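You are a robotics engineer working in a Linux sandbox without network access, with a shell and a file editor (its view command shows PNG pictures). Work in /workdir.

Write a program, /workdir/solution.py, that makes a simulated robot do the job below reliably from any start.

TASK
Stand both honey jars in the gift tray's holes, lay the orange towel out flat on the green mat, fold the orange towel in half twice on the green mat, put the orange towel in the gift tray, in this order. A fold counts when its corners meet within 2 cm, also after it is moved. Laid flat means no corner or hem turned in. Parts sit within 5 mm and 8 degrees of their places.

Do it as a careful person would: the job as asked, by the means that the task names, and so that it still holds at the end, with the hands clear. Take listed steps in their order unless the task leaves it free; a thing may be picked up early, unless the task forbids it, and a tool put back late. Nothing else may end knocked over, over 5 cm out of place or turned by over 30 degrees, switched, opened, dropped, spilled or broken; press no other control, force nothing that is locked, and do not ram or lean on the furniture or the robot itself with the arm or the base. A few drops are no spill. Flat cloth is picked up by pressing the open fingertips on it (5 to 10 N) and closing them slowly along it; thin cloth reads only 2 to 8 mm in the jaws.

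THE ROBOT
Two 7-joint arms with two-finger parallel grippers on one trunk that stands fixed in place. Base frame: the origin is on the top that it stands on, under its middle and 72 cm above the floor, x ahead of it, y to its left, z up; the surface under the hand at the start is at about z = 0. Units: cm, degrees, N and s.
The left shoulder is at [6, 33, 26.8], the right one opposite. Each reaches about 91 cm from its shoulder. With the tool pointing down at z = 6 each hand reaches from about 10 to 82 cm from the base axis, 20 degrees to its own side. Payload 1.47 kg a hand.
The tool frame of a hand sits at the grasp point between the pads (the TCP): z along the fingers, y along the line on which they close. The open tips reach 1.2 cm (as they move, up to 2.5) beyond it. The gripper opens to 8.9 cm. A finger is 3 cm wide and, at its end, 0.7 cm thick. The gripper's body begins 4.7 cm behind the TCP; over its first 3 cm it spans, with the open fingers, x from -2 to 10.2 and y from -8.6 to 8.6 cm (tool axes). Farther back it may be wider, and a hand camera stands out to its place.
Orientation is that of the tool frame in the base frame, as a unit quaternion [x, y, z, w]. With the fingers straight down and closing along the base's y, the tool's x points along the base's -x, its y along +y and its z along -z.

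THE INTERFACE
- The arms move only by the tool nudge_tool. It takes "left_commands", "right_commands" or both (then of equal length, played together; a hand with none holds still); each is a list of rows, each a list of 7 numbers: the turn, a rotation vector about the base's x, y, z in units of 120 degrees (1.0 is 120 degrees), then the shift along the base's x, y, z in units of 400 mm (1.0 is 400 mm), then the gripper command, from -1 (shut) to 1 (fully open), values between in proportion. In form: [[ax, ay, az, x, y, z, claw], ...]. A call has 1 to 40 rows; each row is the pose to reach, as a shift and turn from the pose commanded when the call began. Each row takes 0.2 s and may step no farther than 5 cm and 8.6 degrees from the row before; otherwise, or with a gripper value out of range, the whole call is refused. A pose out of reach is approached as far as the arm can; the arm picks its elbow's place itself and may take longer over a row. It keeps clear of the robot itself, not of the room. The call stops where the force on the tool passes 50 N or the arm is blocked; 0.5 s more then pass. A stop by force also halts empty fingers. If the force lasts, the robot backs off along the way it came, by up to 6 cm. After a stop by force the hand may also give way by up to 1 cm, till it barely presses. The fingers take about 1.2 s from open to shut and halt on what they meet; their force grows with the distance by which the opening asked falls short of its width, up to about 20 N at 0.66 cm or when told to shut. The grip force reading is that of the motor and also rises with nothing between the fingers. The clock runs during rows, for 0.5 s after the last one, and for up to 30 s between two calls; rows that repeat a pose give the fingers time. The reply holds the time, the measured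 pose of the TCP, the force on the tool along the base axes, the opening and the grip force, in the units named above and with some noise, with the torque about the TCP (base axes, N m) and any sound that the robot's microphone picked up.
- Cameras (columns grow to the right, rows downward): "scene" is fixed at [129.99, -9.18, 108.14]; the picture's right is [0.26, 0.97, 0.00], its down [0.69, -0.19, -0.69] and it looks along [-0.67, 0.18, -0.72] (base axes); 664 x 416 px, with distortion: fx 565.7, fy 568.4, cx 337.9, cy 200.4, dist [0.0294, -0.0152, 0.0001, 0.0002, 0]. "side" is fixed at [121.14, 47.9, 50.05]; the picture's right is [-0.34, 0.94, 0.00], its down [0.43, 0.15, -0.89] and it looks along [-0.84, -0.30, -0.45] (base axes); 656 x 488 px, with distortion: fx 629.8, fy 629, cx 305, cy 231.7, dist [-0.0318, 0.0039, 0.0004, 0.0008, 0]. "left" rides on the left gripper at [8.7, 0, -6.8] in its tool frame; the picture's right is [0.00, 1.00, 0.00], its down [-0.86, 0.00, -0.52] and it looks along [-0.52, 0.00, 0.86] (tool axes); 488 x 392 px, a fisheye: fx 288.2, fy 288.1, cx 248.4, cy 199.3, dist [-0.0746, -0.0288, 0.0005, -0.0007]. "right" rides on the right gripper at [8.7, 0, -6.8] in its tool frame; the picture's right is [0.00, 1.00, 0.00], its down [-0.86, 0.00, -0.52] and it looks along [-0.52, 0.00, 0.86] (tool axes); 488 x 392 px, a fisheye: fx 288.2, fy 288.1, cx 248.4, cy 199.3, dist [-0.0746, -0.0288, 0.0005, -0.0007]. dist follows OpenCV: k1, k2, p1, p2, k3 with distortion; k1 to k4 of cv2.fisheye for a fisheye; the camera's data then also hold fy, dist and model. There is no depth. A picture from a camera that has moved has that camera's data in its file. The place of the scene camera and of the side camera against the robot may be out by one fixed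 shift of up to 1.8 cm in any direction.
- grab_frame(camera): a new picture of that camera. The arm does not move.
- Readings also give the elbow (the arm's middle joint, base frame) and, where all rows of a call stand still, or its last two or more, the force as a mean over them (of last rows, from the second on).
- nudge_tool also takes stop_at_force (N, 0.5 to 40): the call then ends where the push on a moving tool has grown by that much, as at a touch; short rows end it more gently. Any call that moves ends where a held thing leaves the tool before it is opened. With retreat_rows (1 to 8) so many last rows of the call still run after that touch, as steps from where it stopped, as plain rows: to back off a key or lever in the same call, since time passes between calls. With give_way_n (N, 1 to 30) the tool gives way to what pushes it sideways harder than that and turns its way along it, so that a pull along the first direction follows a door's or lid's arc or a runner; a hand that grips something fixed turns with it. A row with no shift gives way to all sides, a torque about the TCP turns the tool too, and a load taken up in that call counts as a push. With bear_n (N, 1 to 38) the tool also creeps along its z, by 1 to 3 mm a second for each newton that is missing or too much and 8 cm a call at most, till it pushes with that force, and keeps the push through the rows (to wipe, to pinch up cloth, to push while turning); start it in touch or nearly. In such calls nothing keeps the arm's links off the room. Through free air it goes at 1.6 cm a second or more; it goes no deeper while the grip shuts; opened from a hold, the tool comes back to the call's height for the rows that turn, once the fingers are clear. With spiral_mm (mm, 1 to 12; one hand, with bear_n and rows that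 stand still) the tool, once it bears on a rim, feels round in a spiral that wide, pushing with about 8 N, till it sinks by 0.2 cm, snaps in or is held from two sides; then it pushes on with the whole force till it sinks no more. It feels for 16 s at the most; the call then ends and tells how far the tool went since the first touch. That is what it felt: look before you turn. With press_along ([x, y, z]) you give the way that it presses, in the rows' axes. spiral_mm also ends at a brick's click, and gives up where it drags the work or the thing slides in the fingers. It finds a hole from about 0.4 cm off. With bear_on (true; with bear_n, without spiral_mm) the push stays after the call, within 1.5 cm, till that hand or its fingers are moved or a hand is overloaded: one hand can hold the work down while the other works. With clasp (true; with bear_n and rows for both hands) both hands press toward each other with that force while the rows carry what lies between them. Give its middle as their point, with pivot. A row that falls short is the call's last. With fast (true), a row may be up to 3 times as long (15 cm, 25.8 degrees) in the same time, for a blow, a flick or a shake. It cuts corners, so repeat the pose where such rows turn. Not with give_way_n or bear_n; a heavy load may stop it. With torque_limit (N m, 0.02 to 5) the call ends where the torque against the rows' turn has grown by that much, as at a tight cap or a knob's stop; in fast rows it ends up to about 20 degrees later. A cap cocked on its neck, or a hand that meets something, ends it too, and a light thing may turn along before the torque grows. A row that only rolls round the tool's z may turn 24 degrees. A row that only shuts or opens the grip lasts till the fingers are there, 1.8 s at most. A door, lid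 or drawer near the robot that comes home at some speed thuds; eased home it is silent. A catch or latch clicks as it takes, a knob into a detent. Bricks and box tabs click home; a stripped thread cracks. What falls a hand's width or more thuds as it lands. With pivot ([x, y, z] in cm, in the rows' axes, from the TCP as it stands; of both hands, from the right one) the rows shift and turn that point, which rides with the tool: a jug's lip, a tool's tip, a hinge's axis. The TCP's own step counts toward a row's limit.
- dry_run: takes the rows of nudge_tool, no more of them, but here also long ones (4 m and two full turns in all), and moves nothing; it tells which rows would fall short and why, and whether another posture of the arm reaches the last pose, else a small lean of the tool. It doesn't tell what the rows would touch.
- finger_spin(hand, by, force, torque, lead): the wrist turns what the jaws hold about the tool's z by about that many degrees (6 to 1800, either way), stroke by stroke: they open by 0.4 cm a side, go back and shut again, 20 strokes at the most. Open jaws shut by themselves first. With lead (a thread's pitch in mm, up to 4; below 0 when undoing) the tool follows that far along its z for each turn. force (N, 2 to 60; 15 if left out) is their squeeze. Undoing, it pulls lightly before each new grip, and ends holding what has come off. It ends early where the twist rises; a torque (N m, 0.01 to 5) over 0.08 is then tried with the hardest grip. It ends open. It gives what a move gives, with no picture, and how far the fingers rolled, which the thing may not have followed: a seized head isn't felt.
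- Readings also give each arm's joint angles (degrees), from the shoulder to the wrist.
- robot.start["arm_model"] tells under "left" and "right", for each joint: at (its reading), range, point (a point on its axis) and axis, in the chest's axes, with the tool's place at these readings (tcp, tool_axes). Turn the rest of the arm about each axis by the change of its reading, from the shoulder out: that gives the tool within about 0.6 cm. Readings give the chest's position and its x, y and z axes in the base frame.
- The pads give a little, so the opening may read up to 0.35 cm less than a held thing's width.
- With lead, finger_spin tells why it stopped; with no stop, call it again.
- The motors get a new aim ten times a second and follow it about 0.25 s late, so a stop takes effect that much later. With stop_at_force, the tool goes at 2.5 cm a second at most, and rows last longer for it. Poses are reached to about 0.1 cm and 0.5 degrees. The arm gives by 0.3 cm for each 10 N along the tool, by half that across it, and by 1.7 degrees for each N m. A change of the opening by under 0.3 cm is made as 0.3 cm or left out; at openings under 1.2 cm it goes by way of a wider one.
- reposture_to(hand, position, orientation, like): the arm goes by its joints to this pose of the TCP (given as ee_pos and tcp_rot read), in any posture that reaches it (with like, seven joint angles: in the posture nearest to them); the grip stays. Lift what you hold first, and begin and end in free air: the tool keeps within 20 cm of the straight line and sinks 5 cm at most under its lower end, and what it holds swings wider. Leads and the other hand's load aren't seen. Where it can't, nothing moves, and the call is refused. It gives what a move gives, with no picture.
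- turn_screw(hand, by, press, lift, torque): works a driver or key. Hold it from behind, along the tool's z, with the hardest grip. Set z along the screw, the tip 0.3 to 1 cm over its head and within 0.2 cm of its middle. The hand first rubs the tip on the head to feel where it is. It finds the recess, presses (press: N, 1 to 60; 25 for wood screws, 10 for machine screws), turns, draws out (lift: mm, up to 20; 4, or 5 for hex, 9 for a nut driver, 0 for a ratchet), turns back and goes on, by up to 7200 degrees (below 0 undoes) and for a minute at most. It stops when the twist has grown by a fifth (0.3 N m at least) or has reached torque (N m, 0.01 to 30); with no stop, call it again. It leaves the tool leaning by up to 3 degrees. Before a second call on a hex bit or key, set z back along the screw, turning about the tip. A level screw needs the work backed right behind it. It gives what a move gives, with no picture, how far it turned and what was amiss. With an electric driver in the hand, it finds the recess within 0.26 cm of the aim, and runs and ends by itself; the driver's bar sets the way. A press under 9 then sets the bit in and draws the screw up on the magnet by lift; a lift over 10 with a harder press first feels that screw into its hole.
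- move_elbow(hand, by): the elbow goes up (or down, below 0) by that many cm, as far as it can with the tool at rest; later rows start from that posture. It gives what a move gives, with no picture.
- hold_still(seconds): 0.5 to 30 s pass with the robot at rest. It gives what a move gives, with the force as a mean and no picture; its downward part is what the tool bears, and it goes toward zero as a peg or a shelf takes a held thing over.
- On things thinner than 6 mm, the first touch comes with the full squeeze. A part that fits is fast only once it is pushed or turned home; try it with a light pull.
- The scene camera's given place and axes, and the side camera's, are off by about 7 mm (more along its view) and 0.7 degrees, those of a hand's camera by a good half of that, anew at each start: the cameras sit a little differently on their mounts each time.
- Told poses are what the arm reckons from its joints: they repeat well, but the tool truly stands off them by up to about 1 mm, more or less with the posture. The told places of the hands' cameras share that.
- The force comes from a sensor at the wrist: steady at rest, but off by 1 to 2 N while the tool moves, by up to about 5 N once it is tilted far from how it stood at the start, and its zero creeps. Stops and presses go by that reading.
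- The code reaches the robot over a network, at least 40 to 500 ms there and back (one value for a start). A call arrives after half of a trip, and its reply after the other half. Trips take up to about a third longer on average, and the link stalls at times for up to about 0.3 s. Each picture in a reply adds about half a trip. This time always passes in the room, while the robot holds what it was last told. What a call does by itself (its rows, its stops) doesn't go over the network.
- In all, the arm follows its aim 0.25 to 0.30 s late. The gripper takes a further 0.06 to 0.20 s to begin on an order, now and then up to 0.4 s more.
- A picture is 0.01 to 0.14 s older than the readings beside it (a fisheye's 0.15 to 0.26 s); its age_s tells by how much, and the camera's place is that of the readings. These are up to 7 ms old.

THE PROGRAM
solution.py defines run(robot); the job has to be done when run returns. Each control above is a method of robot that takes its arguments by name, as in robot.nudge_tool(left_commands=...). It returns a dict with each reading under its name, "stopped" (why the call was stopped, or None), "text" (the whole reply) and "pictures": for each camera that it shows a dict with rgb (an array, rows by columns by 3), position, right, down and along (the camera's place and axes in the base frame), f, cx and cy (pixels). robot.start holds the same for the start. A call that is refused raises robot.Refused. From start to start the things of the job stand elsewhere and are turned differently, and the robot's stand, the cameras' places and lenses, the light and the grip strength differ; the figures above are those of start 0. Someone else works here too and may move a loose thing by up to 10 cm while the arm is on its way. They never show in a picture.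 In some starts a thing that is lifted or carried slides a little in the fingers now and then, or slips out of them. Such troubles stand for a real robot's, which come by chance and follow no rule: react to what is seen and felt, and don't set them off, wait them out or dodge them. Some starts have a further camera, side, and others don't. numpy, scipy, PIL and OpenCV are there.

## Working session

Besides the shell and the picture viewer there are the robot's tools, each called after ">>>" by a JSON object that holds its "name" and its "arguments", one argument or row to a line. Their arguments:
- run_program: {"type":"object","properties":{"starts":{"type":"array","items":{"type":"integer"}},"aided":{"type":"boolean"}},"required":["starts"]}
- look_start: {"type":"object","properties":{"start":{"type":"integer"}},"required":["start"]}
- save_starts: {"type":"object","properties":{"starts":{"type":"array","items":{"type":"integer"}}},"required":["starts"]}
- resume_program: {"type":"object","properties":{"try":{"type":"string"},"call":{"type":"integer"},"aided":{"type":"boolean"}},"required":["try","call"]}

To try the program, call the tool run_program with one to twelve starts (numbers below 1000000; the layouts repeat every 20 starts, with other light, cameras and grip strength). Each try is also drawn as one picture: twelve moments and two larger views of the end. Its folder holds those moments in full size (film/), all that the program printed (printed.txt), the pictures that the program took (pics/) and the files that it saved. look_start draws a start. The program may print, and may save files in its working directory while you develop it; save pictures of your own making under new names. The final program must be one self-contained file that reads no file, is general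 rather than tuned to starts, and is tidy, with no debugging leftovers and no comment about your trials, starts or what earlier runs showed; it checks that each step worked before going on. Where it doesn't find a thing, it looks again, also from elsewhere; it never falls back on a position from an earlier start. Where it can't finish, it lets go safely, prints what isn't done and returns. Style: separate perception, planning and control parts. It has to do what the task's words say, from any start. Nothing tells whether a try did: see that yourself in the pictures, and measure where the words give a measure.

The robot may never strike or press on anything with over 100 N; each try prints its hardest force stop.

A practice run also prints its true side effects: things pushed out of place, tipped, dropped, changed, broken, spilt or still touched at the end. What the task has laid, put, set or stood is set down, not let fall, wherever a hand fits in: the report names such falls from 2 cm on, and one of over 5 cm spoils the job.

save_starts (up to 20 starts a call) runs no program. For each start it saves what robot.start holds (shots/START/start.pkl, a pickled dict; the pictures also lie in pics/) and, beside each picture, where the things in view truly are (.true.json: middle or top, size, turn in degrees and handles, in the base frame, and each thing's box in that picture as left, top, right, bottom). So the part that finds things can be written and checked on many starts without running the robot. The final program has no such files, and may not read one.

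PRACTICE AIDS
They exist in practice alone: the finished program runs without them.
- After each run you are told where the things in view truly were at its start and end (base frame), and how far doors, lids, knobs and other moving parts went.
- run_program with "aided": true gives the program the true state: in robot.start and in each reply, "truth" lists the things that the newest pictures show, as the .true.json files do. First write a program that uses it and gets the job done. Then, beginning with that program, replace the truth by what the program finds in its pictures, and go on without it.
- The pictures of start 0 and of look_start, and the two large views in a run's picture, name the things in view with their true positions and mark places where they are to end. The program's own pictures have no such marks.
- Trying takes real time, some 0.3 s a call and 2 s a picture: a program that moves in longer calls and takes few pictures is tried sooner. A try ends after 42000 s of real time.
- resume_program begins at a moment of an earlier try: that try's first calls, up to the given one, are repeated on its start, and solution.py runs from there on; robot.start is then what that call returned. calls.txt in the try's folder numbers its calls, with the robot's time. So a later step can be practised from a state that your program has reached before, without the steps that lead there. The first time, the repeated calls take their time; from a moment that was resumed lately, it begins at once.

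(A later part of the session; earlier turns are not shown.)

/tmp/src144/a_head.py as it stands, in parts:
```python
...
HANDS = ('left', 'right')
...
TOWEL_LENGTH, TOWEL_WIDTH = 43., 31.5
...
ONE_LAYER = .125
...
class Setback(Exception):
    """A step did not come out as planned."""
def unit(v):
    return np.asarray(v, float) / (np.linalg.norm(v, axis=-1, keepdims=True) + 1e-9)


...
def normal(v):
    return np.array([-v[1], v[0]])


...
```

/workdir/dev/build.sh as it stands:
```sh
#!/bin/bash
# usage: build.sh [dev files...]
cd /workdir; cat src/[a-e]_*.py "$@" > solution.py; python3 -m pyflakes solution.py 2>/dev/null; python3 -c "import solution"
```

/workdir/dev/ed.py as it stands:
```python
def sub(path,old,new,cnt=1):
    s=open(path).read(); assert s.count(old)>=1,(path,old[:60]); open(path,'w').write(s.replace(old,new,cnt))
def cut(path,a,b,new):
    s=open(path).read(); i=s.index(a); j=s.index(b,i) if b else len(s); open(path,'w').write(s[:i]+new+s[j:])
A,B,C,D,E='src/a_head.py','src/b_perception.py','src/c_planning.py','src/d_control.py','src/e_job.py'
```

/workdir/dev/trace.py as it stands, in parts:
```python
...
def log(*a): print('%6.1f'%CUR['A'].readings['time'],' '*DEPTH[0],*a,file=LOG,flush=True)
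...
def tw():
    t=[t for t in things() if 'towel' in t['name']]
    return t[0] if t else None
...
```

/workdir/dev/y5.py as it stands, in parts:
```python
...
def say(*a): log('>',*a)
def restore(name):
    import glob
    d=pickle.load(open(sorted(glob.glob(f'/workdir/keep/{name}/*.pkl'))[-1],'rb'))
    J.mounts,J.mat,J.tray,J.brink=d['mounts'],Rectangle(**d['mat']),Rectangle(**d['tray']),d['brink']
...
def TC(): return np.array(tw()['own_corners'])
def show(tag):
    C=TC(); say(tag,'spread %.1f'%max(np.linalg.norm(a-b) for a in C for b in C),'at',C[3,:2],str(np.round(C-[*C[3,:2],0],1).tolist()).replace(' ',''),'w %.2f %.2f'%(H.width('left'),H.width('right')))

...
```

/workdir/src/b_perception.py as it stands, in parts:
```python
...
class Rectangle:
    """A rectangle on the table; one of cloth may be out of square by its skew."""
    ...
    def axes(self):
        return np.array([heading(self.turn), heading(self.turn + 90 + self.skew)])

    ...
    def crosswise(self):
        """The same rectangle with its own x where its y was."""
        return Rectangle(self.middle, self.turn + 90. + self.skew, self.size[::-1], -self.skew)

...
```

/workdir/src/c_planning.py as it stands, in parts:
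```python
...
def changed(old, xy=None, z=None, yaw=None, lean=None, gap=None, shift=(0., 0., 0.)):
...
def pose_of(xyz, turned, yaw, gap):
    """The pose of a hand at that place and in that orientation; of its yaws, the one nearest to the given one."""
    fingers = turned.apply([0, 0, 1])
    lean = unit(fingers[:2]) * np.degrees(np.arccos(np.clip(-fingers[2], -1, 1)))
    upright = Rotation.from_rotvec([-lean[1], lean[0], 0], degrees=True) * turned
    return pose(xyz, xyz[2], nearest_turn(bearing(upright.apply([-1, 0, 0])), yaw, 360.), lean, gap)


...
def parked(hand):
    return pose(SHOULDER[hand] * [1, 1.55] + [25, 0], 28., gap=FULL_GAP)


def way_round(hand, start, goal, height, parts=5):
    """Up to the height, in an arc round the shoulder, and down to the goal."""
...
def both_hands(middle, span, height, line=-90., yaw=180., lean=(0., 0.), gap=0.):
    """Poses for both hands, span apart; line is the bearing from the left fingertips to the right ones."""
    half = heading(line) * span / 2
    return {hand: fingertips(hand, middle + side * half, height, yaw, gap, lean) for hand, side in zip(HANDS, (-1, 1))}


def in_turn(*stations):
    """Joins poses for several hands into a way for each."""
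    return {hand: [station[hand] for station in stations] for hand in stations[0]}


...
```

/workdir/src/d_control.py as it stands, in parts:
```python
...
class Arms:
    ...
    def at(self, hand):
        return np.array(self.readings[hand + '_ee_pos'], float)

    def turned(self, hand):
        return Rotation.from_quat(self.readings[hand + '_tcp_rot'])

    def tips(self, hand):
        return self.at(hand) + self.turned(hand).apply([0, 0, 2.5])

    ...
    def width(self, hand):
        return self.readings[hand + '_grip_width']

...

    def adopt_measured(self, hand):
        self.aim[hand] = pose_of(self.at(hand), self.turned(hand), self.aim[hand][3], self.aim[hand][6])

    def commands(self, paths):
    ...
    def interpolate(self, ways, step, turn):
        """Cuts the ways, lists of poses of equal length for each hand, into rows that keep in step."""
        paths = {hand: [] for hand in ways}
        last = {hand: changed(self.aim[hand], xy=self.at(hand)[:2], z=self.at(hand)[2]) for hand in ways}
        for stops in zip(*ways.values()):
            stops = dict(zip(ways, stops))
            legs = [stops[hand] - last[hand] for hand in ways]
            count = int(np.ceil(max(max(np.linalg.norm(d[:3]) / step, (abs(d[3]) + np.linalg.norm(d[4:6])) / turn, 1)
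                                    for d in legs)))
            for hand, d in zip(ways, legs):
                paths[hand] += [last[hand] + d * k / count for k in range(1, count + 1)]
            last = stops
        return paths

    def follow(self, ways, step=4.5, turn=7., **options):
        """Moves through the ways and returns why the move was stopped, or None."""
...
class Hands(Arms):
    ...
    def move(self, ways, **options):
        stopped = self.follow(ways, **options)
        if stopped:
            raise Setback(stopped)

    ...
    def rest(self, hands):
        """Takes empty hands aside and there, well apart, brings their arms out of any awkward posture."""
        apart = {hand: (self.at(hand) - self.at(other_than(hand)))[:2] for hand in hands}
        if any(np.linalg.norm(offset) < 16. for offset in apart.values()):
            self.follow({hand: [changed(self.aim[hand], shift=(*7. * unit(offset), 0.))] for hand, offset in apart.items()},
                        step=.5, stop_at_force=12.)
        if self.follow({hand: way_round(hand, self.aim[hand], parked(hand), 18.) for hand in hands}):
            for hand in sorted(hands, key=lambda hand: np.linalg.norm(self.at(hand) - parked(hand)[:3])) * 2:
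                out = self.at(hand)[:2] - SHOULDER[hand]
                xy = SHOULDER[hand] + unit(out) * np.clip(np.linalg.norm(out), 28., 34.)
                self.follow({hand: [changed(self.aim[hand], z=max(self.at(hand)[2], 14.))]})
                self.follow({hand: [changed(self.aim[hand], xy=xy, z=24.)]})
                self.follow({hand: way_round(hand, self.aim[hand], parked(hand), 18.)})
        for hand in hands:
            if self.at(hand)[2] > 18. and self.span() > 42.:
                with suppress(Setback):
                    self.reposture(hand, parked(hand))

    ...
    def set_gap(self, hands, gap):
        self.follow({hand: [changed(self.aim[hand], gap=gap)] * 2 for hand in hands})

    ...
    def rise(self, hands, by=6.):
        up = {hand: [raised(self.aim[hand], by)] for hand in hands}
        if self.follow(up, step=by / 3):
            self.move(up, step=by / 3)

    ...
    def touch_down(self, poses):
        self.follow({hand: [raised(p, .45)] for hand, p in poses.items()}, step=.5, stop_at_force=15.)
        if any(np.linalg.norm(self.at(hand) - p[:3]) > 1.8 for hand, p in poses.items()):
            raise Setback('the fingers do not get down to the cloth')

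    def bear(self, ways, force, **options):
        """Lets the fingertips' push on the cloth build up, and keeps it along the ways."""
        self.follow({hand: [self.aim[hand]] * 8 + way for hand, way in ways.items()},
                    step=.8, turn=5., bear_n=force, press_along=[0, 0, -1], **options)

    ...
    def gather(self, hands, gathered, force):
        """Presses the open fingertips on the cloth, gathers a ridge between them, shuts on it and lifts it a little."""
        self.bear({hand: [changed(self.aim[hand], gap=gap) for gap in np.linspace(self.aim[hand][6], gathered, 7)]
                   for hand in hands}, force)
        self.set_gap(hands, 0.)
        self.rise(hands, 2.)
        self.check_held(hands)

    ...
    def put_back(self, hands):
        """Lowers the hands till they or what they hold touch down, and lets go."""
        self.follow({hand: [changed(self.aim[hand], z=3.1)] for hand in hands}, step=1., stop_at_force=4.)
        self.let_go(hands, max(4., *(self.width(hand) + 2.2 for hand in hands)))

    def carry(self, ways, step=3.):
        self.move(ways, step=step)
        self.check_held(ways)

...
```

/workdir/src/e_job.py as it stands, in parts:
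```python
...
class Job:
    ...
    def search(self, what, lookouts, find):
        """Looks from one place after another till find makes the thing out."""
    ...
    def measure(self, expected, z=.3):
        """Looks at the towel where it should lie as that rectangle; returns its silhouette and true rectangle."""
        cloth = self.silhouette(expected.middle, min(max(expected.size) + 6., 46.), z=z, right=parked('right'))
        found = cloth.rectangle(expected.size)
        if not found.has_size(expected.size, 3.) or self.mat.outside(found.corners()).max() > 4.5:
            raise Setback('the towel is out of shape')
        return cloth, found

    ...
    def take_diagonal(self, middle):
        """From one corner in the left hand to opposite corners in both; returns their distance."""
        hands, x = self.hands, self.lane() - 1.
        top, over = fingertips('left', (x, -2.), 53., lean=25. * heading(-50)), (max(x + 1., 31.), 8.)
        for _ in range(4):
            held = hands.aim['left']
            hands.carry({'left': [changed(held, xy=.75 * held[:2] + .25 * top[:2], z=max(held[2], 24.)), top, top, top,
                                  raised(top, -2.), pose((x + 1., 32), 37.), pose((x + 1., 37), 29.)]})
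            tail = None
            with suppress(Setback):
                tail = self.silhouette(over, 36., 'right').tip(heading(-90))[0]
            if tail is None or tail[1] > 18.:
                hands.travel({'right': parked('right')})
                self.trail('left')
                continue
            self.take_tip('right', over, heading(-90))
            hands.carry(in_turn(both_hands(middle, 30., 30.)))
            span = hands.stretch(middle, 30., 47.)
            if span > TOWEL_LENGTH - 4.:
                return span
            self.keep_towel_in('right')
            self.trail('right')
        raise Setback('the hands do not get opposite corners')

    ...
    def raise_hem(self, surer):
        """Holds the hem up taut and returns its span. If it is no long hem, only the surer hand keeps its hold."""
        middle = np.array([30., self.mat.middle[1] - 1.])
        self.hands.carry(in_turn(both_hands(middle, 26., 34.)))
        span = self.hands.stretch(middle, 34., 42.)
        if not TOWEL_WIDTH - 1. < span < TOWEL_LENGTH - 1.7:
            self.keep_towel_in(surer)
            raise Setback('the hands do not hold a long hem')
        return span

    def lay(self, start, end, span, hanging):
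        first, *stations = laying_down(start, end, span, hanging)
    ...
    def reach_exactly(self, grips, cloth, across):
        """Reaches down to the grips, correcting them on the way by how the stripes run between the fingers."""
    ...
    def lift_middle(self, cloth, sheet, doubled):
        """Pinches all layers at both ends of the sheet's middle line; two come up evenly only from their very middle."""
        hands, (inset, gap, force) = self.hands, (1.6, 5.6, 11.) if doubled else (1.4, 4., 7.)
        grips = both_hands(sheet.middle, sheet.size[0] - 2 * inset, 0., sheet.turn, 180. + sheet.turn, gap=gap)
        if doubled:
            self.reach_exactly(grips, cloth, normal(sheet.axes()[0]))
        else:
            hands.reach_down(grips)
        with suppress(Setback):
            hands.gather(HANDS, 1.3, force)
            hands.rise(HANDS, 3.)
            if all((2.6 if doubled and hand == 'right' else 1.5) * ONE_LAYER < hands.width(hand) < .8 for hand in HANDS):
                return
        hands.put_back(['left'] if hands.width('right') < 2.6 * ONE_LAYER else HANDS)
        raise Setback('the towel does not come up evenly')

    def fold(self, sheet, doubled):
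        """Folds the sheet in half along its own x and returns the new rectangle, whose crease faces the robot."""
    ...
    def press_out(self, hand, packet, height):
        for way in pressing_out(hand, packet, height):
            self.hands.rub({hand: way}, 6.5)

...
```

```bash
cd /workdir; cat dev/y5.py; echo ------; cat dev/y6.py; echo ------; cat dev/q.py; cat dev/queue.json; ls -d runs/13[3-8]* runs/14[0-5]_start207 runs/14[235]*; tail -c 1500 runs/137*/solution.py; cat runs/137*/log.txt | cut -c1-250 | head
```

```text
# ---- resume harness: each queue entry is a python snippet
def say(*a): log('>',*a)
def restore(name):
    import glob
    d=pickle.load(open(sorted(glob.glob(f'/workdir/keep/{name}/*.pkl'))[-1],'rb'))
    J.mounts,J.mat,J.tray,J.brink=d['mounts'],Rectangle(**d['mat']),Rectangle(**d['tray']),d['brink']
def _run(robot):
    Q=json.load(open('/workdir/dev/queue.json')); P=Q.pop(0); json.dump(Q,open('/workdir/dev/queue.json','w'))
    J=globals()['J']=Job(robot); H=globals()['H']=J.hands; H.call('hold_still',seconds=.5)
    try: exec(P,globals())
    except Setback as e: say('!!',e)
def TC(): return np.array(tw()['own_corners'])
def show(tag):
    C=TC(); say(tag,'spread %.1f'%max(np.linalg.norm(a-b) for a in C for b in C),'at',C[3,:2],str(np.round(C-[*C[3,:2],0],1).tolist()).replace(' ',''),'w %.2f %.2f'%(H.width('left'),H.width('right')))

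def hems(): C=TC(); return np.array([abs(C[0,1]-C[1,1]),abs(C[2,1]-C[3,1])])
def base():
    global B0; C=TC(); B0=np.array([np.median(C[:,0]),C[:,1].mean()]); say('corners',str(C.tolist()))
def trial(y,gap=5.,force=11.,rows=7,inset=1.4,pitch=0.,drag=(0.,0.),pre=(),twist=0.,name=''):
    at=B0+[-inset,y]; p=fingertips('right',at,0.,180.,gap,lean=(pitch,0.)); before=hems(); c0=TC()[:,0]
    H.reach_down({'right':p}); a=H.aim['right']; k=dict(bear_n=force,press_along=[0,0,-1])
    way=[changed(a,gap=g) for g in pre]
    if twist: way+=[a,a]+[changed(a,yaw=180+twist*s) for s in (1,-1,0)]
    d=np.r_[drag,0.]
    if any(drag): way+=[a,a,a,changed(a,shift=.2*d)]
    way+=[changed(a,gap=g,shift=(.2+.8*f)*d) for g,f in zip(np.linspace(gap,1.8,rows),np.linspace(0,1,rows))]
    H.follow({'right':way},**k); mid=hems(); top=tw()['top_z']; dx=TC()[:,0]-c0
    a=H.aim['right']; H.follow({'right':[changed(a,gap=g,shift=-f*d) for g,f in zip(np.linspace(1.8,gap+.3,5),np.linspace(0,1,5))]},bear_n=6.,press_along=[0,0,-1])
    H.rise(['right'],3.); say(name,'y',y,'shrink',before-mid,'dx',dx,'left',before-hems())
------

# ---- resume harness: each queue entry is a python snippet
def say(*a): log('>',*a)
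def restore(name):
    import glob
    d=pickle.load(open(sorted(glob.glob(f'/workdir/keep/{name}/*.pkl'))[-1],'rb'))
    J.mounts,J.mat,J.tray,J.brink=d['mounts'],Rectangle(**d['mat']),Rectangle(**d['tray']),d['brink']
def _run(robot):
    Q=json.load(open('/workdir/dev/queue.json')); P=Q.pop(0); json.dump(Q,open('/workdir/dev/queue.json','w'))
    J=globals()['J']=Job(robot); H=globals()['H']=J.hands; H.call('hold_still',seconds=.5)
    try: exec(P,globals())
    except Setback as e: say('!!',e)
def TC(): return np.array(tw()['own_corners'])
def show(tag):
    C=TC(); say(tag,'spread %.1f'%max(np.linalg.norm(a-b) for a in C for b in C),'at',C[3,:2],str(np.round(C-[*C[3,:2],0],1).tolist()).replace(' ',''),'w %.2f %.2f'%(H.width('left'),H.width('right')))


def crop(cam,at,half):
    r=H.call('grab_frame',camera=cam)['pictures'][cam]; P=np.array(at,float)-r['position']; d=P@r['along']
    u=int(r['cx']+r['f']*(P@r['right'])/d); v=int(r['cy']+r['f']*(P@r['down'])/d); w=int(2*half*r['f']/d)
    return cv2.resize(cv2.getRectSubPix(r['rgb'][:,:,::-1].copy(),(w,w*3//4),(u,v)),(400,300),interpolation=cv2.INTER_CUBIC)
def see(tag,at=None,half=17.,cams=('scene','side')):
    at=[*(H.tips('left')[:2]-[0,5]),3.] if at is None else at; show(tag)
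    ims=[]
    for c in cams:
        try: ims.append(crop(c,at,half))
        except Setback: pass
    im=np.vstack(ims); cv2.putText(im,tag,(4,18),0,.6,(0,0,255),2); cv2.imwrite('%s/see_%06.1f.png'%(KEEP,H.readings['time']),im)
def begin(run='117'):
    global P,CP
    restore('%s_start%d'%(run,S)); CP=compartment_of(J.tray); C=TC()[:,:2].mean(0)
    P=J.measure(Rectangle(C+PACKET_SIZE/2,0.,PACKET_SIZE),.6)[1]; show('begin')
def result(): v,cp=J.look_into_tray(); c=towel_in_tray(v,cp); R=c.rectangle(PACKET_SIZE); show('result %s flaw %.1f'%(fmt(R),c.flaw(R))); return R
def watch_pack(tags='',way_in=None):
    def look(tag,at=None):
        if tag in tags.split(): see(tag,at)
    pleat,held_up=raising_spine(P); at=[*P.middle,3.]
    H.pinch({'right':pleat},6.,1.8); H.carry({'right':[held_up]},step=2.); look('up',at)
    way=clamping_spine(P,H.tips('right'))
    H.travel({'left':changed(way[0],shift=(0.,9.,8.))}); H.move({'left':way},step=2.5)
    H.carry({'left':[changed(way[-1],gap=gap) for gap in (3.,1.5,0.,0.)]}); look('clamp',at)
    along,outward=P.axes()
    H.move({'right':[changed(held_up,shift=(*2.*along,-1.))]}); H.set_gap(['right'],4.)
    H.move({'right':[changed(H.aim['right'],shift=(*(x*along+y*outward),z)) for x,y,z in ((2.,-4.,5.),(2.,-20.,12.))]}); look('released',at)
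    W=(way_in or over_the_rim)(H.tips('left')[:2],CP); part=[]
    for k,p in enumerate(W):
        part.append(p)
        if 'way%d'%k in tags or k==len(W)-1: H.move({'left':part},step=2.); part=[]; look('way%d'%k)
    H.let_go(['left'],3.); result()
def shape(lifts=((8.5,40.),)):
    pleat,held_up=raising_spine(P); H.pinch({'right':pleat},6.,1.8); T=H.tips('right'); o=P.axes()[1]
    for z,pitch in lifts:
        H.carry({'right':[fingertips('right',T[:2],z,P.turn+90.,0.,pitch*o)]},step=2.); show('up'); say('tips',H.tips('right'))
        for w in (watching(T[:2]+[-8,8],30.,180.,31.),watching(T[:2]+[-5,20],11.,270.,-24.)):
            H.move({'left':[watching(T[:2]+[-5,24],28.,225.,0.),w]}); H.snapshot('left')
def flat():
    C=TC()[:,:2]; cloth,R=J.measure(Rectangle(C.mean(0),0.,np.array([31.5,43.])))
    J.hem_phase=sum(cloth.stripe_phase(R.place(-R.size[0]/2,y),R.axes()[0]) for y in (-8.,0.,8.))
    say('flat',fmt(R),'flaw %.1f open %.2f top %.1f'%(cloth.flaw(R),tw()['lies_open'],tw()['top_z']),'diag %.1f %.1f'%(np.linalg.norm(C[0]-C[2]),np.linalg.norm(C[1]-C[3]))); return R
def unshear(R,by,force=4.):
    a,b=R.place(-12,17),R.place(12,-17); d=unit(b-a); yaw=nearest_turn(bearing(d)+90,180.)
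    H.reach_down({'left':fingertips('left',a,0.,yaw),'right':fingertips('right',b,0.,yaw)})
    H.follow({h:[H.aim[h]]*3+[changed(H.aim[h],shift=(*(k*d*by/2),0.))]*2 for h,k in zip(HANDS,(-1,1))},step=.3,bear_n=force,press_along=[0,0,-1])
    C=TC(); say('pulled diag %.1f %.1f'%(np.linalg.norm(C[0]-C[2]),np.linalg.norm(C[1]-C[3])),H.readings['left_wrist_force'],H.readings['right_wrist_force'])
    H.rise(HANDS)
def inward(R,tag): say(tag,*['(%4.1f %4.1f z%3.1f)'%(*(R.size/2-np.abs(R.local(t[:2]))),t[2]) for t in TC()[ORDER]])
def order():
    global ORDER; C=TC(); ORDER=[np.argmax((C-C.mean(0))[:,:2]@s) for s in ((-1,1),(-1,-1),(1,-1),(1,1))]
def reverse(R,side,gaps=(2.6,4.4,3.2,4.8),root=4.8,force=6.):
    hand=HANDS[side<0]; tip=R.place(R.size[0]/2,side*R.size[1]/2); u=-unit(np.array([1,side])@R.axes()); yaw=nearest_turn(bearing(u)+90.,180.)
    W=[raised(fingertips(hand,tip+(root-g/2)*u,.2,yaw,g),.45) for g in gaps]
    H.reach_down({hand:raised(W[0],-.45)})
    H.follow({hand:[W[0]]*2+[p for a,b in zip(W,W[1:]) for p in np.linspace(a,b,6)]},bear_n=force,press_along=[0,0,-1]); H.rise([hand]); inward(R,'reversed %d'%side)

def F1():
    C=TC()[:,:2]; return J.measure(Rectangle(C.mean(0)-[10.7,0],0.,np.array([21.5,31.5])),.6)[1]
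def forces(): return [np.round(H.readings[h+'_wrist_force'],1) for h in HANDS]
def beartest(R):
    G=both_hands(R.middle,R.size[0]-3.2,0.,R.turn,180.+R.turn,gap=5.); H.reach_down(G); say('down',hs(),forces())
    for n in (1,1,3,6):
        t=H.readings['time']; H.follow({h:[H.aim[h]]*n for h in HANDS},bear_n=11.,press_along=[0,0,-1]); say(n,'%.2f'%(H.readings['time']-t),[round(H.at(h)[2],2) for h in HANDS],forces())
    say(H.readings['text'][:900].replace('\n',' / '))
def pinch2(R,gap=5.,force=11.,dwell=8,inset=1.6,to=1.3,rows=7,off=0.,finish=True):
    order(); P=TC()[ORDER]; w=lambda C:np.array([C[0,1]-C[1,1],C[3,1]-C[2,1]])
    C=TC(); top=sorted(([0,1],[2,3]),key=lambda l:-C[l,2].sum()); W=lambda:np.array([np.ptp(TC()[l,1]) for l in top]); W0=W()
    H.reach_down(both_hands(R.middle+[0,off],R.size[0]-2*inset,0.,R.turn,180.+R.turn,gap=gap))
    H.follow({h:[H.aim[h]]*dwell+[changed(H.aim[h],gap=g) for g in np.linspace(gap,to,rows)] for h in HANDS},bear_n=force,press_along=[0,0,-1]); g=W0-W()
    H.set_gap(HANDS,0.); H.rise(HANDS,2.); g2=W0-W(); H.rise(HANDS,3.)
    say('gap %.1f F%d dwell %d inset %.1f off %.1f:'%(gap,force,dwell,inset,off),'w %.2f %.2f'%(H.width('left'),H.width('right')),g,g2,W0-W())
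    if finish and min(W0-W())>6.2:
        size=np.array([R.size[1]/2,R.size[0]]); crease=np.array([min(J.brink-4.,56.)-size[0],max(J.mat.corners()[:,1].min()+size[1]/2+2.5,0.)])
        H.carry(in_turn(*combing(R,H.span(),J.brink,crease,35)),step=2.2); show('laid')
    H.put_back(HANDS)
def wings(tag):
    K=np.array(tw()['corners'])-H.tips('left'); say(tag,'wings',*[k for k in sorted(K,key=lambda k:-k[1])[:2]],'top',tw()['top_z'])
def rim_way(tilts=(14,12,13,16,16,14,9),xs=(.3,)*6,yaw=185.5):
    def way(held,cp):
        pts=[(held+[1.,3.],5.,40.)]+[(cp.place(x,y),h,r) for x,(y,h,r) in zip(xs,((-19.6,5,35),(-13.6,9,38),(-7.6,10,45),(-2.6,8,45),(1.8,5,40),(4.2,1.8,27)))]
        return [fingertips('left',xy,h,cp.turn+yaw,lean=np.array([t,-r])@cp.axes()) for (xy,h,r),t in zip(pts,tilts)]
    return way
def try_pack(way=None,stops=()):
    J.take_spine(P); wings('clamped'); W=(way or over_the_rim)(H.tips('left')[:2],CP); first=0
    for k in (*stops,len(W)-1):
        H.move({'left':W[first:k+1]},step=2.); first=k+1; wings('way%d'%k)
    H.let_go(['left'],3.); result(); say(tw()['corners'],tw()['top_z'],tw()['centre'],CP.middle)
def way2(rows,yaw=185.5):
    def way(held,cp):
        return [fingertips('left',held+[1.,3.],5.,cp.turn+yaw,lean=np.array([14,-40])@cp.axes())]+[fingertips('left',cp.place(x,y),h,cp.turn+yaw,lean=np.array([t,-r])@cp.axes()) for x,y,h,t,r in rows]
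    return way
def way3(first,rows,yaw=183.):
    def way(held,cp):
        return [fingertips('left',xy,h,cp.turn+yaw,lean=np.array([t,-r])@cp.axes()) for xy,h,t,r in [(held+r[:2],*r[2:]) for r in first]+[(cp.place(*r[:2]),*r[2:]) for r in rows]]
    return way
def seq(R,tries):
    for k,(gap,force,inset,off,*more) in enumerate(tries):
        if k: R=J.smooth_middle(R)
        G=both_hands(R.middle+[0,off],R.size[0]-2*inset,0.,R.turn,180.+R.turn+(more or [0])[0],gap=gap)
        try: H.pinch(G,force); H.rise(HANDS,3.)
        except Setback as e: say(e)
        sd=[towel_on_mat(View(H.snapshot(h),J.mounts[h]),J.mat,J.brink).sides(R,e) for h,e in zip(HANDS,(-1,1))]
        say((gap,force,inset,off,*more),'w %.2f %.2f'%(H.width('left'),H.width('right')),*sd); H.put_back(HANDS)
def unjam(R,roll=25.):
    G=both_hands(R.middle,R.size[0]-3.2,0.,R.turn,180.+R.turn,gap=5.6); H.pinch(G,11.); w=lambda t:say(t,'w %.2f %.2f'%(H.width('left'),H.width('right'))); w('pinched')
    if roll:
        a=H.aim['right'].copy(); T=H.tips('right')
        for r in (roll,-roll): H.follow({'right':[fingertips('right',T[:2],1.,a[3],0.,np.array([0.,r]))]*2}); w('rolled')
        H.follow({'right':[a]})
    H.rise(HANDS,3.); w('up'); say(*[towel_on_mat(View(H.snapshot(h),J.mounts[h]),J.mat,J.brink).sides(R,e) for h,e in zip(HANDS,(-1,1))]); show('up')
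    size=np.array([R.size[1]/2,R.size[0]]); crease=np.array([min(J.brink-4.,56.)-size[0],max(J.mat.corners()[:,1].min()+size[1]/2+2.5,0.)])
    H.carry(in_turn(*combing(R,H.span(),J.brink,crease,35)),step=2.2); show('laid'); H.put_back(HANDS); show('free')

def peer(tag=''):
    global P
    P=J.measure(P,.6)[1]; v=J.look('left',peering(P)); show('%s height %.2f'%(tag,corner_height(v,towel_on_mat(v,J.mat,J.brink,0.),P)))
def unb(root,gaps,force=6.,z=.5,ang=45.):
    u=heading(P.turn+ang); tip=P.corners()[0]; yaw=nearest_turn(bearing(u)+90.,150.)
    H.rub({'left':[fingertips('left',tip+(root-g/2)*u,z,yaw,g) for g in gaps]},force); show('unb %s %s'%(root,gaps))
def dwell(sec,force=6.):
    u=heading(P.turn+45); tip=P.corners()[0]; G=[fingertips('left',tip+k*u,.5,135.) for k in (4.,1.)]
    H.reach_down({'left':G[0]}); H.bear({'left':[raised(G[1],.45)]},3.); H.pin('left'); show('pinned'); H.call('hold_still',seconds=sec); H.rise(['left']); show('dwelt')

def f2test(run,finish=True):
    restore('%s_start%d'%(run,S)); R=F1(); c,R=J.measure(R,.6); say(R,'true centre',R.local(np.array(tw()['centre'][:2])))
    _g=H.gather
    def g(*a):
        _g(*a); say('after gather',*['%.2f'%R.local(H.tips(h)[:2])[1] for h in HANDS])
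    H.gather=g
    J.lift_middle(c,R,True); say('w %.2f %.2f'%(H.width('left'),H.width('right')),*[towel_on_mat(View(H.snapshot(h),J.mounts[h]),J.mat,J.brink).sides(R,e) for h,e in zip(HANDS,(-1,1))])
    size=np.array([R.size[1]/2,R.size[0]]); crease=np.array([min(J.brink-4.,56.)-size[0],max(J.mat.corners()[:,1].min()+size[1]/2+2.5,0.)])
    if finish: H.carry(in_turn(*combing(R,H.span(),J.brink,crease,35)),step=2.2); show('laid')
    H.put_back(HANDS); show('free')
------
import sys,json; json.dump(sys.argv[1:],open('/workdir/dev/queue.json','w'))
[]runs/133_start167
runs/134_start167
runs/135_start149
runs/136_start149
runs/137_start149
runs/138_start180
runs/138_start181
runs/138_start183
runs/138_start184
runs/138_start186
runs/138_start187
runs/138_start190
runs/138_start191
runs/138_start194
runs/138_start196
runs/138_start197
runs/138_start198
runs/140_start207
runs/143_start212
runs/145_start260
runs/145_start261
runs/145_start262
runs/145_start263
runs/145_start267
runs/145_start269
runs/145_start271
runs/145_start276
runs/145_start277
runs/145_start279
cp.turn+yaw,lean=np.array([t,-r])@cp.axes()) for xy,h,t,r in [(held+r[:2],*r[2:]) for r in first]+[(cp.place(*r[:2]),*r[2:]) for r in rows]]
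    return way
def seq(R,tries):
    for k,(gap,force,inset,off,*more) in enumerate(tries):
        if k: R=J.smooth_middle(R)
        G=both_hands(R.middle+[0,off],R.size[0]-2*inset,0.,R.turn,180.+R.turn+(more or [0])[0],gap=gap)
        try: H.pinch(G,force); H.rise(HANDS,3.)
        except Setback as e: say(e)
        sd=[towel_on_mat(View(H.snapshot(h),J.mounts[h]),J.mat,J.brink).sides(R,e) for h,e in zip(HANDS,(-1,1))]
        say((gap,force,inset,off,*more),'w %.2f %.2f'%(H.width('left'),H.width('right')),*sd); H.put_back(HANDS)
def unjam(R,roll=25.):
    G=both_hands(R.middle,R.size[0]-3.2,0.,R.turn,180.+R.turn,gap=5.6); H.pinch(G,11.); w=lambda t:say(t,'w %.2f %.2f'%(H.width('left'),H.width('right'))); w('pinched')
    if roll:
        a=H.aim['right'].copy(); T=H.tips('right')
        for r in (roll,-roll): H.follow({'right':[fingertips('right',T[:2],1.,a[3],0.,np.array([0.,r]))]*2}); w('rolled')
        H.follow({'right':[a]})
    H.rise(HANDS,3.); w('up'); say(*[towel_on_mat(View(H.snapshot(h),J.mounts[h]),J.mat,J.brink).sides(R,e) for h,e in zip(HANDS,(-1,1))]); show('up')
    size=np.array([R.size[1]/2,R.size[0]]); crease=np.array([min(J.brink-4.,56.)-size[0],max(J.mat.corners()[:,1].min()+size[1]/2+2.5,0.)])
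    H.carry(in_turn(*combing(R,H.span(),J.brink,crease,35)),step=2.2); show('laid'); H.put_back(HANDS); show('free')
 488.7  rectangle R([38.7  8.1] 0.2 [21.4 31.7] -0.0)
 512.5  gather  l[29.5,8.2,4.2] w0.48 r[47.8,8.2,4.1] w1.20 C[[49.4,-6.0,1.1],[49.9,21.1,0.3],[49.7,22.0,0.2],[49.7,-5.5,0.3]] o0.44 top3.4 d[27.1,0.9,27.5,1.0,28.0,26.6] m[39.1,8.0]
 512.5  > pinched w 0.48 1.20
 514.3  > rolled w 0.48 1.20
 517.0  > rolled w 0.48 1.20
 520.6  > up w 0.48 1.20
 520.6  sides [13.  13.5]
 520.6  sides [13.8 13.2]
 520.6  > [13.  13.5] [13.8 13.2]
 520.6  > up spread 25.8 at [49.6 -4.5] [[-0.2,-0.4,1.0],[0.4,24.0,0.3],[-0.1,25.4,0.3],[0.0,0.0,0.1]] w 0.48 1.20
```

```bash
cd /workdir; cp -r src /tmp/src147; cat > /tmp/e1.py <<'E'
exec(open('dev/ed.py').read())
sub(D,"""        last = {hand: changed(self.aim[hand], xy=self.at(hand)[:2], z=self.at(hand)[2]) for hand in ways}
""","""        last = {hand: self.measured(hand) for hand in ways}
""")
sub(D,"""    def adopt_measured(self, hand):
        self.aim[hand] = pose_of(self.at(hand), self.turned(hand), self.aim[hand][3], self.aim[hand][6])
""","""    def measured(self, hand):
        return pose_of(self.at(hand), self.turned(hand), self.aim[hand][3], self.aim[hand][6])

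    def adopt_measured(self, hand):
        self.aim[hand] = self.measured(hand)
""")
cut(D,"        apart = {hand: (self.at(hand)","        if self.follow({hand: way_round(hand, self.aim[hand], parked(hand), 18.) for hand in hands}):","""        offset = (self.at('left') - self.at('right'))[:2]
        if np.linalg.norm(offset) < 21.:
            self.follow({hand: [changed(self.aim[hand], shift=(*apart * unit(offset), 0.))] for hand, apart in zip(HANDS, (3., -6.))},
                        step=.5, stop_at_force=12.)
""")
sub(E,"hands.put_back(['left'] if hands.width('right') < 2.6 * ONE_LAYER else HANDS)","hands.put_back(HANDS)")
open(D,'a').write('''
    def shake(self, middle, span, height):
        """Shakes the cloth that hangs from both hands, so that a flap that lies over its upper edge falls."""
        stations = [both_hands(middle, span - 4., height + up) for up in (7., -7.) * 5 + (0.,) * 3]
        self.carry(in_turn(stations[-1]))
        self.move(in_turn(*stations), step=14.9, turn=25., fast=True)
''')
sub(E,"""            if span > TOWEL_LENGTH - 4.:
                return span
""","""            if span > TOWEL_LENGTH - 4.:
                hands.shake(middle, span, 36.)
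                return span
""")
sub(E,"""            raise Setback('the hands do not hold a long hem')
        return span
""","""            raise Setback('the hands do not hold a long hem')
        self.hands.shake(middle, span, 38.)
        return span
""")
E
python3 /tmp/e1.py; head -3 runs/143_start212/calls.txt | cut -c1-200; head -3 runs/143_start212/log.txt | cut -c1-200; grep -n "" runs/141_start212/calls.txt | awk '$0~/ 4[01][0-9]\./' | cut -c1-120 | head; cat dev/l.sh; ls keep | tr '\n' ' ' | cut -c1-1500; df -h /workdir | tail -1
```

```text
1 3.4 s reposture_to
2 7.2 s reposture_to
3 9.6 s nudge_tool
 411.0  rectangle R([43.8 -0.3] -0.5 [21.6 32. ] 0.1)
 413.4  rectangle R([43.9 -0.3] -0.5 [21.6 31.9] 0.1)
 413.4  > Rectangle(middle=array([43.9, -0.3]), turn=np.float64(-0.5016526342447063), size=array([21.6, 31.9]), skew=np.float64(0.08975789440930629)) true centre [0.3 0.2]
155:155 401.9 s nudge_tool
156:156 403.6 s nudge_tool
157:157 407.6 s nudge_tool
158:158 407.7 s grab_frame
159:159 412.6 s nudge_tool
160:160 415.2 s nudge_tool
#!/bin/bash
# l.sh N [pattern]: experiment lines of the last N tries
cd /workdir; for d in $(ls -dtr runs/* | tail -n $1); do grep -E "^ *[0-9.]+ +(>|stop:)|Error" $d/log.txt | grep -E "${2:-.}" | sed -E 's/^ *[0-9.]+ +>? ?//' | cut -c1-220; done
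068_start42 068_start47 068_start48 068_start49 068_start51 069_start40 069_start43 069_start50 069_start54 069_start56 069_start59 070_start1 070_start11 070_start16 070_start2 070_start7 070_start9 071_start1 071_start14 071_start25 071_start3 071_start32 071_start7 071_start9 072_start1 072_start25 072_start32 072_start7 072_start9 073_start60 073_start61 073_start62 073_start63 073_start64 073_start67 073_start69 073_start71 073_start73 073_start76 074_start69 075_start69 076_start69 077_start69 078_start69 079_start69 080_start69 081_start69 082_start69 083_start69 084_start69 085_start69 086_start69 087_start69 088_start69 089_start69 090_start69 091_start69 092_start69 093_start69 094_start69 095_start69 096_start69 097_start69 098_start69 099_start69 100_start100 100_start101 100_start102 100_start103 100_start104 100_start107 100_start109 100_start111 100_start113 100_start116 100_start117 100_start119 101_start104 102_start120 102_start121 102_start122 102_start123 102_start125 102_start127 102_start128 102_start129 102_start131 102_start132 102_start134 102_start136 103_start120 104_start120 105_start120 106_start131 107_start131 108_start131 109_start131 110_start131 111_start131 112_start131 113_start120 114_start140 114_start141 114_start143 114_start144 114_start146 114_start147 114_start149 114_start150 114_start151 114_start154 114_start157 114_start158 115_start157 116_start136 117_start160 117_start162 117_start165 117_start167 117_start168 117_start169 117
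/dev/vda        252G  6.8G   75G   9% /
```

```bash
cd /workdir; sed -n 1,16p dev/y5.py > dev/y7.py; cat >> dev/y7.py <<'E'
def F1():
    C=TC()[:,:2]; return J.measure(Rectangle(C.mean(0)-[10.7,0],0.,np.array([21.5,31.5])),.6)[1]
def st(tag):
    C=TC(); y=H.tips('right')[1]; say(tag,'w %.2f %.2f'%(H.width('left'),H.width('right')),'z %.1f %.1f'%(H.tips('left')[2],H.tips('right')[2]),np.round(C[:,1]-y,1),'top',tw()['top_z'])
def bite(run,hs=('right',),gap=5.,force=6.,lift=0.,first=(5.6,11.),up=0.):
    restore('%s_start%d'%(run,S))
    def lm(cloth,R,doubled):
        G=lambda g:both_hands(R.middle,R.size[0]-3.2,0.,R.turn,180.+R.turn,gap=g)
        J.reach_exactly({'left':G(5.6)['left'],'right':G(first[0])['right']},cloth,normal(R.axes()[0])); st('down')
        H.gather(HANDS,1.3,first[1]); st('first')
        if lift: H.rise(HANDS,lift); st('lifted')
        if hs:
            H.set_gap(hs,2.); H.touch_down({h:changed(G(gap)[h],xy=H.aim[h][:2]) for h in hs}); st('again')
            H.bear({h:[changed(H.aim[h],gap=g) for g in np.linspace(gap,1.3,7)] for h in hs},force)
            if up: H.rise(hs,up)
            H.set_gap(hs,0.); st('second')
        H.follow({h:[changed(H.aim[h],z=8.)] for h in HANDS},step=1.); st('up')
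    J.lift_middle=lm
    try: R=J.fold(F1(),True); show('folded'); J.press_out('right',R.crosswise(),.5)
    finally: show('end')
E
dev/build.sh dev/trace.py dev/y7.py; python3 dev/q.py "bite('114')"
```

```text
(no output)
```

>>> {"name": "resume_program", "arguments": {
  "try": "114_start149",
  "call": 159,
  "aided": true
}}

```text
start 149: the program ran to its end; ended at 567 s after 29 calls; force stops 0; side effects: none; picture: runs/148_start149/film.png
truly, at the start (base frame, cm): little honey jar middle [31.9, 21.9, 3.8], turned 71.0 degrees; little honey jar middle [35.3, 31.6, 3.8], turned 54.0 degrees; orange towel middle [39.5, -17.0, 2.1], its own corners [[28.7, -26.2, 0.6], [30.3, -17.8, 0.1], [51.4, -11.7, 0.7], [35.2, -21.2, 5.6]], 20% lying open; green mat top [30.0, 15.5, 0.0], turned 90.0 degrees; gift tray top [37.5, 53.0, 0.5], turned 90.0 degrees; gift tray middle [34.0, 53.0, 1.8], turned 90.0 degrees
truly, at the end (base frame, cm): little honey jar middle [19.7, 60.1, 4.3], turned 157.0 degrees; little honey jar middle [19.6, 46.0, 4.3], turned 70.0 degrees; orange towel middle [42.9, 6.0, 0.6], its own corners [[47.2, -8.1, 0.1], [45.6, -8.9, 0.3], [58.0, 12.8, 0.2], [57.0, 6.2, -1.5]], 37% lying open; green mat top [30.0, 15.5, 0.0], turned 90.0 degrees; gift tray top [37.5, 53.0, 0.5], turned 90.0 degrees
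```

```bash
cd /workdir; dev/l.sh 1
```

```text
down w 5.64 5.60 z 0.3 0.2 [-16.2  15.5  16.1 -15.7] top 1.0
first w 0.40 1.20 z 1.8 1.3 [-14.2  12.8  14.  -13.8] top 3.5
again w 0.40 4.96 z 1.8 0.4 [-14.2  12.8  14.1 -13.8] top 3.5
second w 0.40 1.20 z 1.8 0.3 [-12.5  10.7  12.3 -12.3] top 3.5
up w 0.40 1.20 z 5.6 5.0 [-11.5   9.5  11.3 -11.4] top 8.1
end spread 25.0 at [57.   6.2] [[-9.8,-14.3,0.1],[-11.4,-15.1,0.3],[1.0,6.6,0.2],[0.0,0.0,-1.5]] w 8.88 8.84
!! the towel is out of shape
```

```bash
cd /workdir; cat > dev/t47.py <<'E'
import sys,re,glob,json,numpy as np
rows=[]
for f in sorted(sum((glob.glob(f'/workdir/runs/{r}_start*/log.txt') for r in sys.argv[1:]),[])):
    L=open(f).read().split('\n'); on=False; s=f.split('/')[3].replace('start','')
    for i,l in enumerate(L):
        w=l.split()
        if len(w)<2: continue
        g=lambda l:np.array(json.loads(re.search(r' C(\[\[.*?\]\])',l).group(1)))
        if w[1]=='spread': F=g(l)
        if w[1]=='unbend_corners': on=True; C0=g(l); m=json.loads(re.search(r' m(\[.*?\])',l).group(1)) if ' m[' in l else [0,np.nan]
        if on and (w[1]=='gather'):
            on=False; C=g(l); H=[np.array(json.loads(x)) for x in re.findall(r' [lr](\[.*?\])',l)]; y=H[1][1]
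            ws=[float(x) for x in re.findall(r' w(-?[\d.]+)',l)]
            lay=sorted(([0,1],[2,3]),key=lambda k:F[k,1].sum())
            o=''
            for k in lay:
                k=sorted(k,key=lambda j:C0[j,1]); a=C0[k,1]-y; b=C[k,1]-y
                o+=' | c%5.2f w%4.1f x%4.1f in %.1f %.1f'%(a.mean(),np.ptp(a),C0[k,0].mean()-H[1][0],b[0]-a[0],a[1]-b[1])
            D=''
            for l2 in L[i+1:]:
                w2=l2.split()
                if len(w2)>1 and w2[1] in('fold','!!'):
                    c=g(l2); D='%s D%.1f'%(w2[1],max(np.linalg.norm(p-q) for p in c for q in c)); break
            rows.append((ws[1],'%s %.2f %.2f m%5.2f'%(s,*ws,m[1]-(H[0][1]+y)/2)+o,D))
for r in sorted(rows): print(*r[1:])
E
python3 dev/t47.py 139 141 144 146
```

```text
141_210 0.43 0.24 m-0.05 | c-0.20 w31.6 x 1.4 in 1.5 1.6 | c-0.10 w31.6 x 1.6 in 1.9 1.7 fold D2.9
139_213 0.59 0.25 m 0.10 | c 0.05 w31.3 x 1.2 in 2.9 1.4 | c 0.20 w31.6 x 1.3 in 3.3 1.7 !! D26.5
141_208 0.60 0.28 m 0.00 | c 0.10 w31.8 x 1.5 in 1.7 2.4 | c-0.10 w31.8 x 1.4 in 2.3 2.4 !! D28.5
146_291 0.38 0.28 m-0.10 | c-0.20 w31.8 x 1.5 in 2.0 1.8 | c 0.35 w30.9 x 1.5 in 2.0 1.8 !! D26.9
144_257 0.48 0.29 m 0.05 | c-0.30 w31.2 x 1.2 in 2.6 2.6 | c 0.30 w30.6 x 1.0 in 2.4 3.5 !! D25.6
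146_317 0.36 0.29 m 0.05 | c 0.70 w30.6 x 0.9 in 1.7 2.0 | c-0.05 w31.7 x 1.5 in 2.0 2.0 !! D26.3
146_289 0.41 0.32 m 0.05 | c-0.15 w31.7 x 1.8 in 1.6 1.7 | c 0.20 w31.6 x 1.5 in 1.7 2.0 !! D28.0
146_307 0.30 0.33 m 0.00 | c-0.30 w31.6 x 1.3 in 1.2 2.8 | c 0.15 w31.5 x 1.4 in 1.6 3.2 !! D6.2
139_202 0.45 0.35 m 0.10 | c 0.20 w31.8 x 1.6 in 2.1 2.0 | c 0.05 w31.7 x 1.5 in 3.2 2.1 fold D1.6
141_204 0.36 0.36 m 0.10 | c-0.10 w31.6 x 1.5 in 0.7 3.5 | c 0.20 w31.6 x 1.5 in 1.7 3.6 !! D25.1
141_210 0.41 0.36 m-0.10 | c-0.25 w31.7 x 1.5 in 2.0 1.6 | c 0.05 w31.3 x 1.5 in 2.1 1.6 !! D22.8
144_253 0.36 0.39 m-0.05 | c 0.15 w31.7 x 1.5 in 1.9 2.4 | c-0.10 w31.6 x 1.1 in 2.7 3.2 fold D2.3
144_244 0.36 0.43 m 0.15 | c 0.25 w31.7 x 1.4 in 1.9 2.2 | c-0.20 w31.8 x 1.3 in 2.0 3.2 fold D2.6
146_281 0.43 0.43 m 0.05 | c 0.30 w31.8 x 1.5 in 1.9 2.2 | c-0.10 w31.8 x 1.2 in 2.0 3.2 fold D2.3
146_296 0.55 0.43 m-0.05 | c 0.30 w31.8 x 1.5 in 2.0 2.3 | c-0.15 w31.7 x 1.5 in 2.0 3.4 fold D2.3
139_201 0.44 0.44 m 0.05 | c 0.20 w31.6 x 1.5 in 1.9 2.2 | c-0.25 w31.7 x 1.4 in 2.0 3.1 fold D2.5
141_204 0.36 0.44 m-0.05 | c-0.15 w31.5 x 1.4 in 2.1 2.1 | c-0.25 w31.3 x 1.4 in 2.1 2.8 fold D2.6
141_204 0.40 0.44 m-0.10 | c-0.05 w31.7 x 1.4 in 2.0 2.0 | c-0.10 w31.6 x 1.5 in 2.0 3.1 fold D2.7
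141_215 0.41 0.44 m-0.10 | c-0.05 w31.9 x 1.5 in 2.1 2.0 | c 0.05 w31.5 x 1.4 in 2.1 3.2 fold D3.0
141_227 0.23 0.44 m 0.00 | c 0.50 w31.2 x 1.4 in 1.9 2.0 | c-0.00 w31.4 x 0.8 in 2.0 3.0 !! D25.4
141_229 0.40 0.44 m-0.20 | c-0.10 w31.6 x 1.4 in 2.0 1.9 | c-0.35 w31.7 x 1.3 in 2.1 2.9 fold D2.3
144_249 0.47 0.44 m-0.05 | c 0.00 w31.8 x 1.5 in 2.2 2.1 | c-0.20 w31.8 x 1.6 in 2.2 3.0 fold D2.4
139_213 0.39 0.45 m 0.20 | c 0.00 w31.6 x 1.5 in 2.4 1.9 | c 0.40 w31.2 x 1.5 in 3.0 2.0 fold D4.0
139_213 0.48 0.45 m 0.10 | c 0.15 w31.5 x 1.4 in 1.9 2.2 | c-0.25 w31.7 x 1.4 in 1.9 3.0 fold D2.5
139_200 0.47 0.47 m-0.10 | c 0.20 w31.6 x 1.4 in 1.8 2.1 | c-0.20 w31.8 x 1.4 in 2.0 2.8 fold D1.2
139_205 0.36 0.47 m 0.00 | c 0.00 w31.8 x 1.5 in 1.9 1.9 | c 0.05 w31.5 x 1.5 in 1.9 2.0 fold D1.3
139_211 0.40 0.47 m 0.00 | c 0.30 w31.6 x 1.7 in 2.1 2.0 | c-0.15 w31.7 x 1.6 in 2.1 3.0 fold D2.6
139_207 0.36 0.48 m 0.10 | c 0.10 w31.6 x 1.3 in 1.7 1.6 | c 0.10 w31.4 x 1.5 in 1.9 1.7 fold D1.9
139_209 0.36 0.48 m 0.00 | c 0.10 w31.6 x 1.3 in 2.2 2.0 | c-0.10 w31.6 x 1.4 in 2.2 3.2 fold D2.3
139_209 0.36 0.48 m-0.05 | c 0.40 w31.4 x 1.0 in 1.9 2.4 | c-0.25 w31.1 x 0.8 in 1.9 3.1 fold D2.4
141_208 0.52 0.48 m-0.10 | c-0.35 w31.7 x 1.6 in 2.1 1.7 | c 0.10 w31.6 x 1.6 in 2.6 2.3 fold D1.5
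144_246 0.36 0.48 m 0.05 | c 0.05 w31.1 x 1.5 in 1.8 1.8 | c-0.25 w31.5 x 1.5 in 1.9 3.2 fold D2.0
146_283 0.36 0.48 m-0.10 | c-0.10 w31.8 x 1.4 in 1.9 2.0 | c-0.05 w31.7 x 1.4 in 1.9 3.1 fold D2.6
146_297 0.41 0.48 m 0.05 | c 0.15 w31.5 x 1.5 in 1.9 2.0 | c-0.10 w31.8 x 1.4 in 2.0 3.1 fold D2.1
146_316 0.36 0.48 m-0.15 | c 0.05 w31.7 x 1.5 in 2.0 2.0 | c-0.20 w31.8 x 1.6 in 2.1 3.0 fold D2.1
139_214 0.43 0.49 m 0.10 | c 0.10 w31.6 x 1.6 in 1.8 1.8 | c-0.35 w31.7 x 1.5 in 1.9 1.8 fold D1.2
141_212 0.43 0.49 m 0.25 | c 0.70 w31.6 x 1.3 in 2.1 2.2 | c 0.35 w31.7 x 1.3 in 3.2 2.2 !! D26.7
144_241 0.43 0.49 m-0.10 | c 0.05 w31.7 x 1.7 in 2.2 2.0 | c-0.40 w31.8 x 1.7 in 2.2 3.0 fold D2.6
144_247 0.43 0.50 m-0.10 | c 0.05 w31.7 x 1.5 in 1.9 1.9 | c-0.10 w31.8 x 1.3 in 2.5 2.0 fold D1.0
144_256 0.44 0.51 m 0.15 | c-0.20 w31.8 x 1.6 in 2.8 1.4 | c 0.30 w31.6 x 1.7 in 2.8 1.7 fold D1.5
144_250 0.40 0.52 m-0.05 | c 0.30 w31.6 x 1.5 in 1.9 2.6 | c-0.20 w31.8 x 1.4 in 2.0 3.3 fold D1.6
139_219 0.45 0.53 m-0.15 | c-0.30 w31.6 x 1.4 in 2.5 1.4 | c 0.05 w31.7 x 1.5 in 2.7 1.6 fold D1.1
141_203 0.40 0.53 m-0.05 | c 0.15 w31.7 x 1.5 in 1.8 2.1 | c-0.20 w31.8 x 1.3 in 1.8 3.3 fold D1.6
144_248 0.47 0.56 m 0.00 | c 0.10 w31.6 x 1.5 in 1.8 3.5 | c-0.10 w31.8 x 1.5 in 1.9 3.5 fold D1.3
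144_252 0.39 0.56 m 0.05 | c 0.25 w31.7 x 1.5 in 1.9 2.5 | c-0.15 w31.9 x 1.5 in 1.9 2.7 fold D1.4
141_212 0.49 0.59 m 0.20 | c-0.00 w31.6 x 1.5 in 1.7 1.7 | c 0.10 w31.2 x 1.7 in 1.7 1.8 !! D25.7
141_218 0.35 0.59 m 0.05 | c 0.25 w31.7 x 1.6 in 1.8 2.5 | c-0.25 w31.7 x 1.5 in 1.9 2.5 fold D1.2
141_236 0.40 0.60 m 0.05 | c-0.00 w31.6 x 1.5 in 1.6 1.7 | c 0.10 w31.8 x 1.6 in 1.8 1.8 fold D1.2
139_217 0.36 0.64 m 0.05 | c 0.10 w31.8 x 1.4 in 1.8 1.7 | c-0.05 w31.9 x 1.4 in 1.8 1.7 fold D1.1
144_248 0.43 0.68 m-0.10 | c 0.15 w31.5 x 1.3 in 1.8 1.9 | c-0.20 w31.8 x 1.4 in 1.8 3.1 fold D1.3
144_253 0.39 1.17 m-0.15 | c 0.05 w31.5 x 1.7 in 2.2 1.7 | c-0.40 w31.8 x 1.5 in 2.4 2.5 !! D26.1
144_242 0.36 1.21 m 0.00 | c 0.35 w31.3 x 1.3 in 2.0 1.8 | c-0.05 w31.7 x 1.3 in 2.1 3.0 !! D27.9
144_248 0.47 1.24 m 0.00 | c-0.05 w31.3 x 1.3 in 2.1 2.0 | c-0.35 w31.5 x 1.5 in 2.2 2.6 !! D25.7
```

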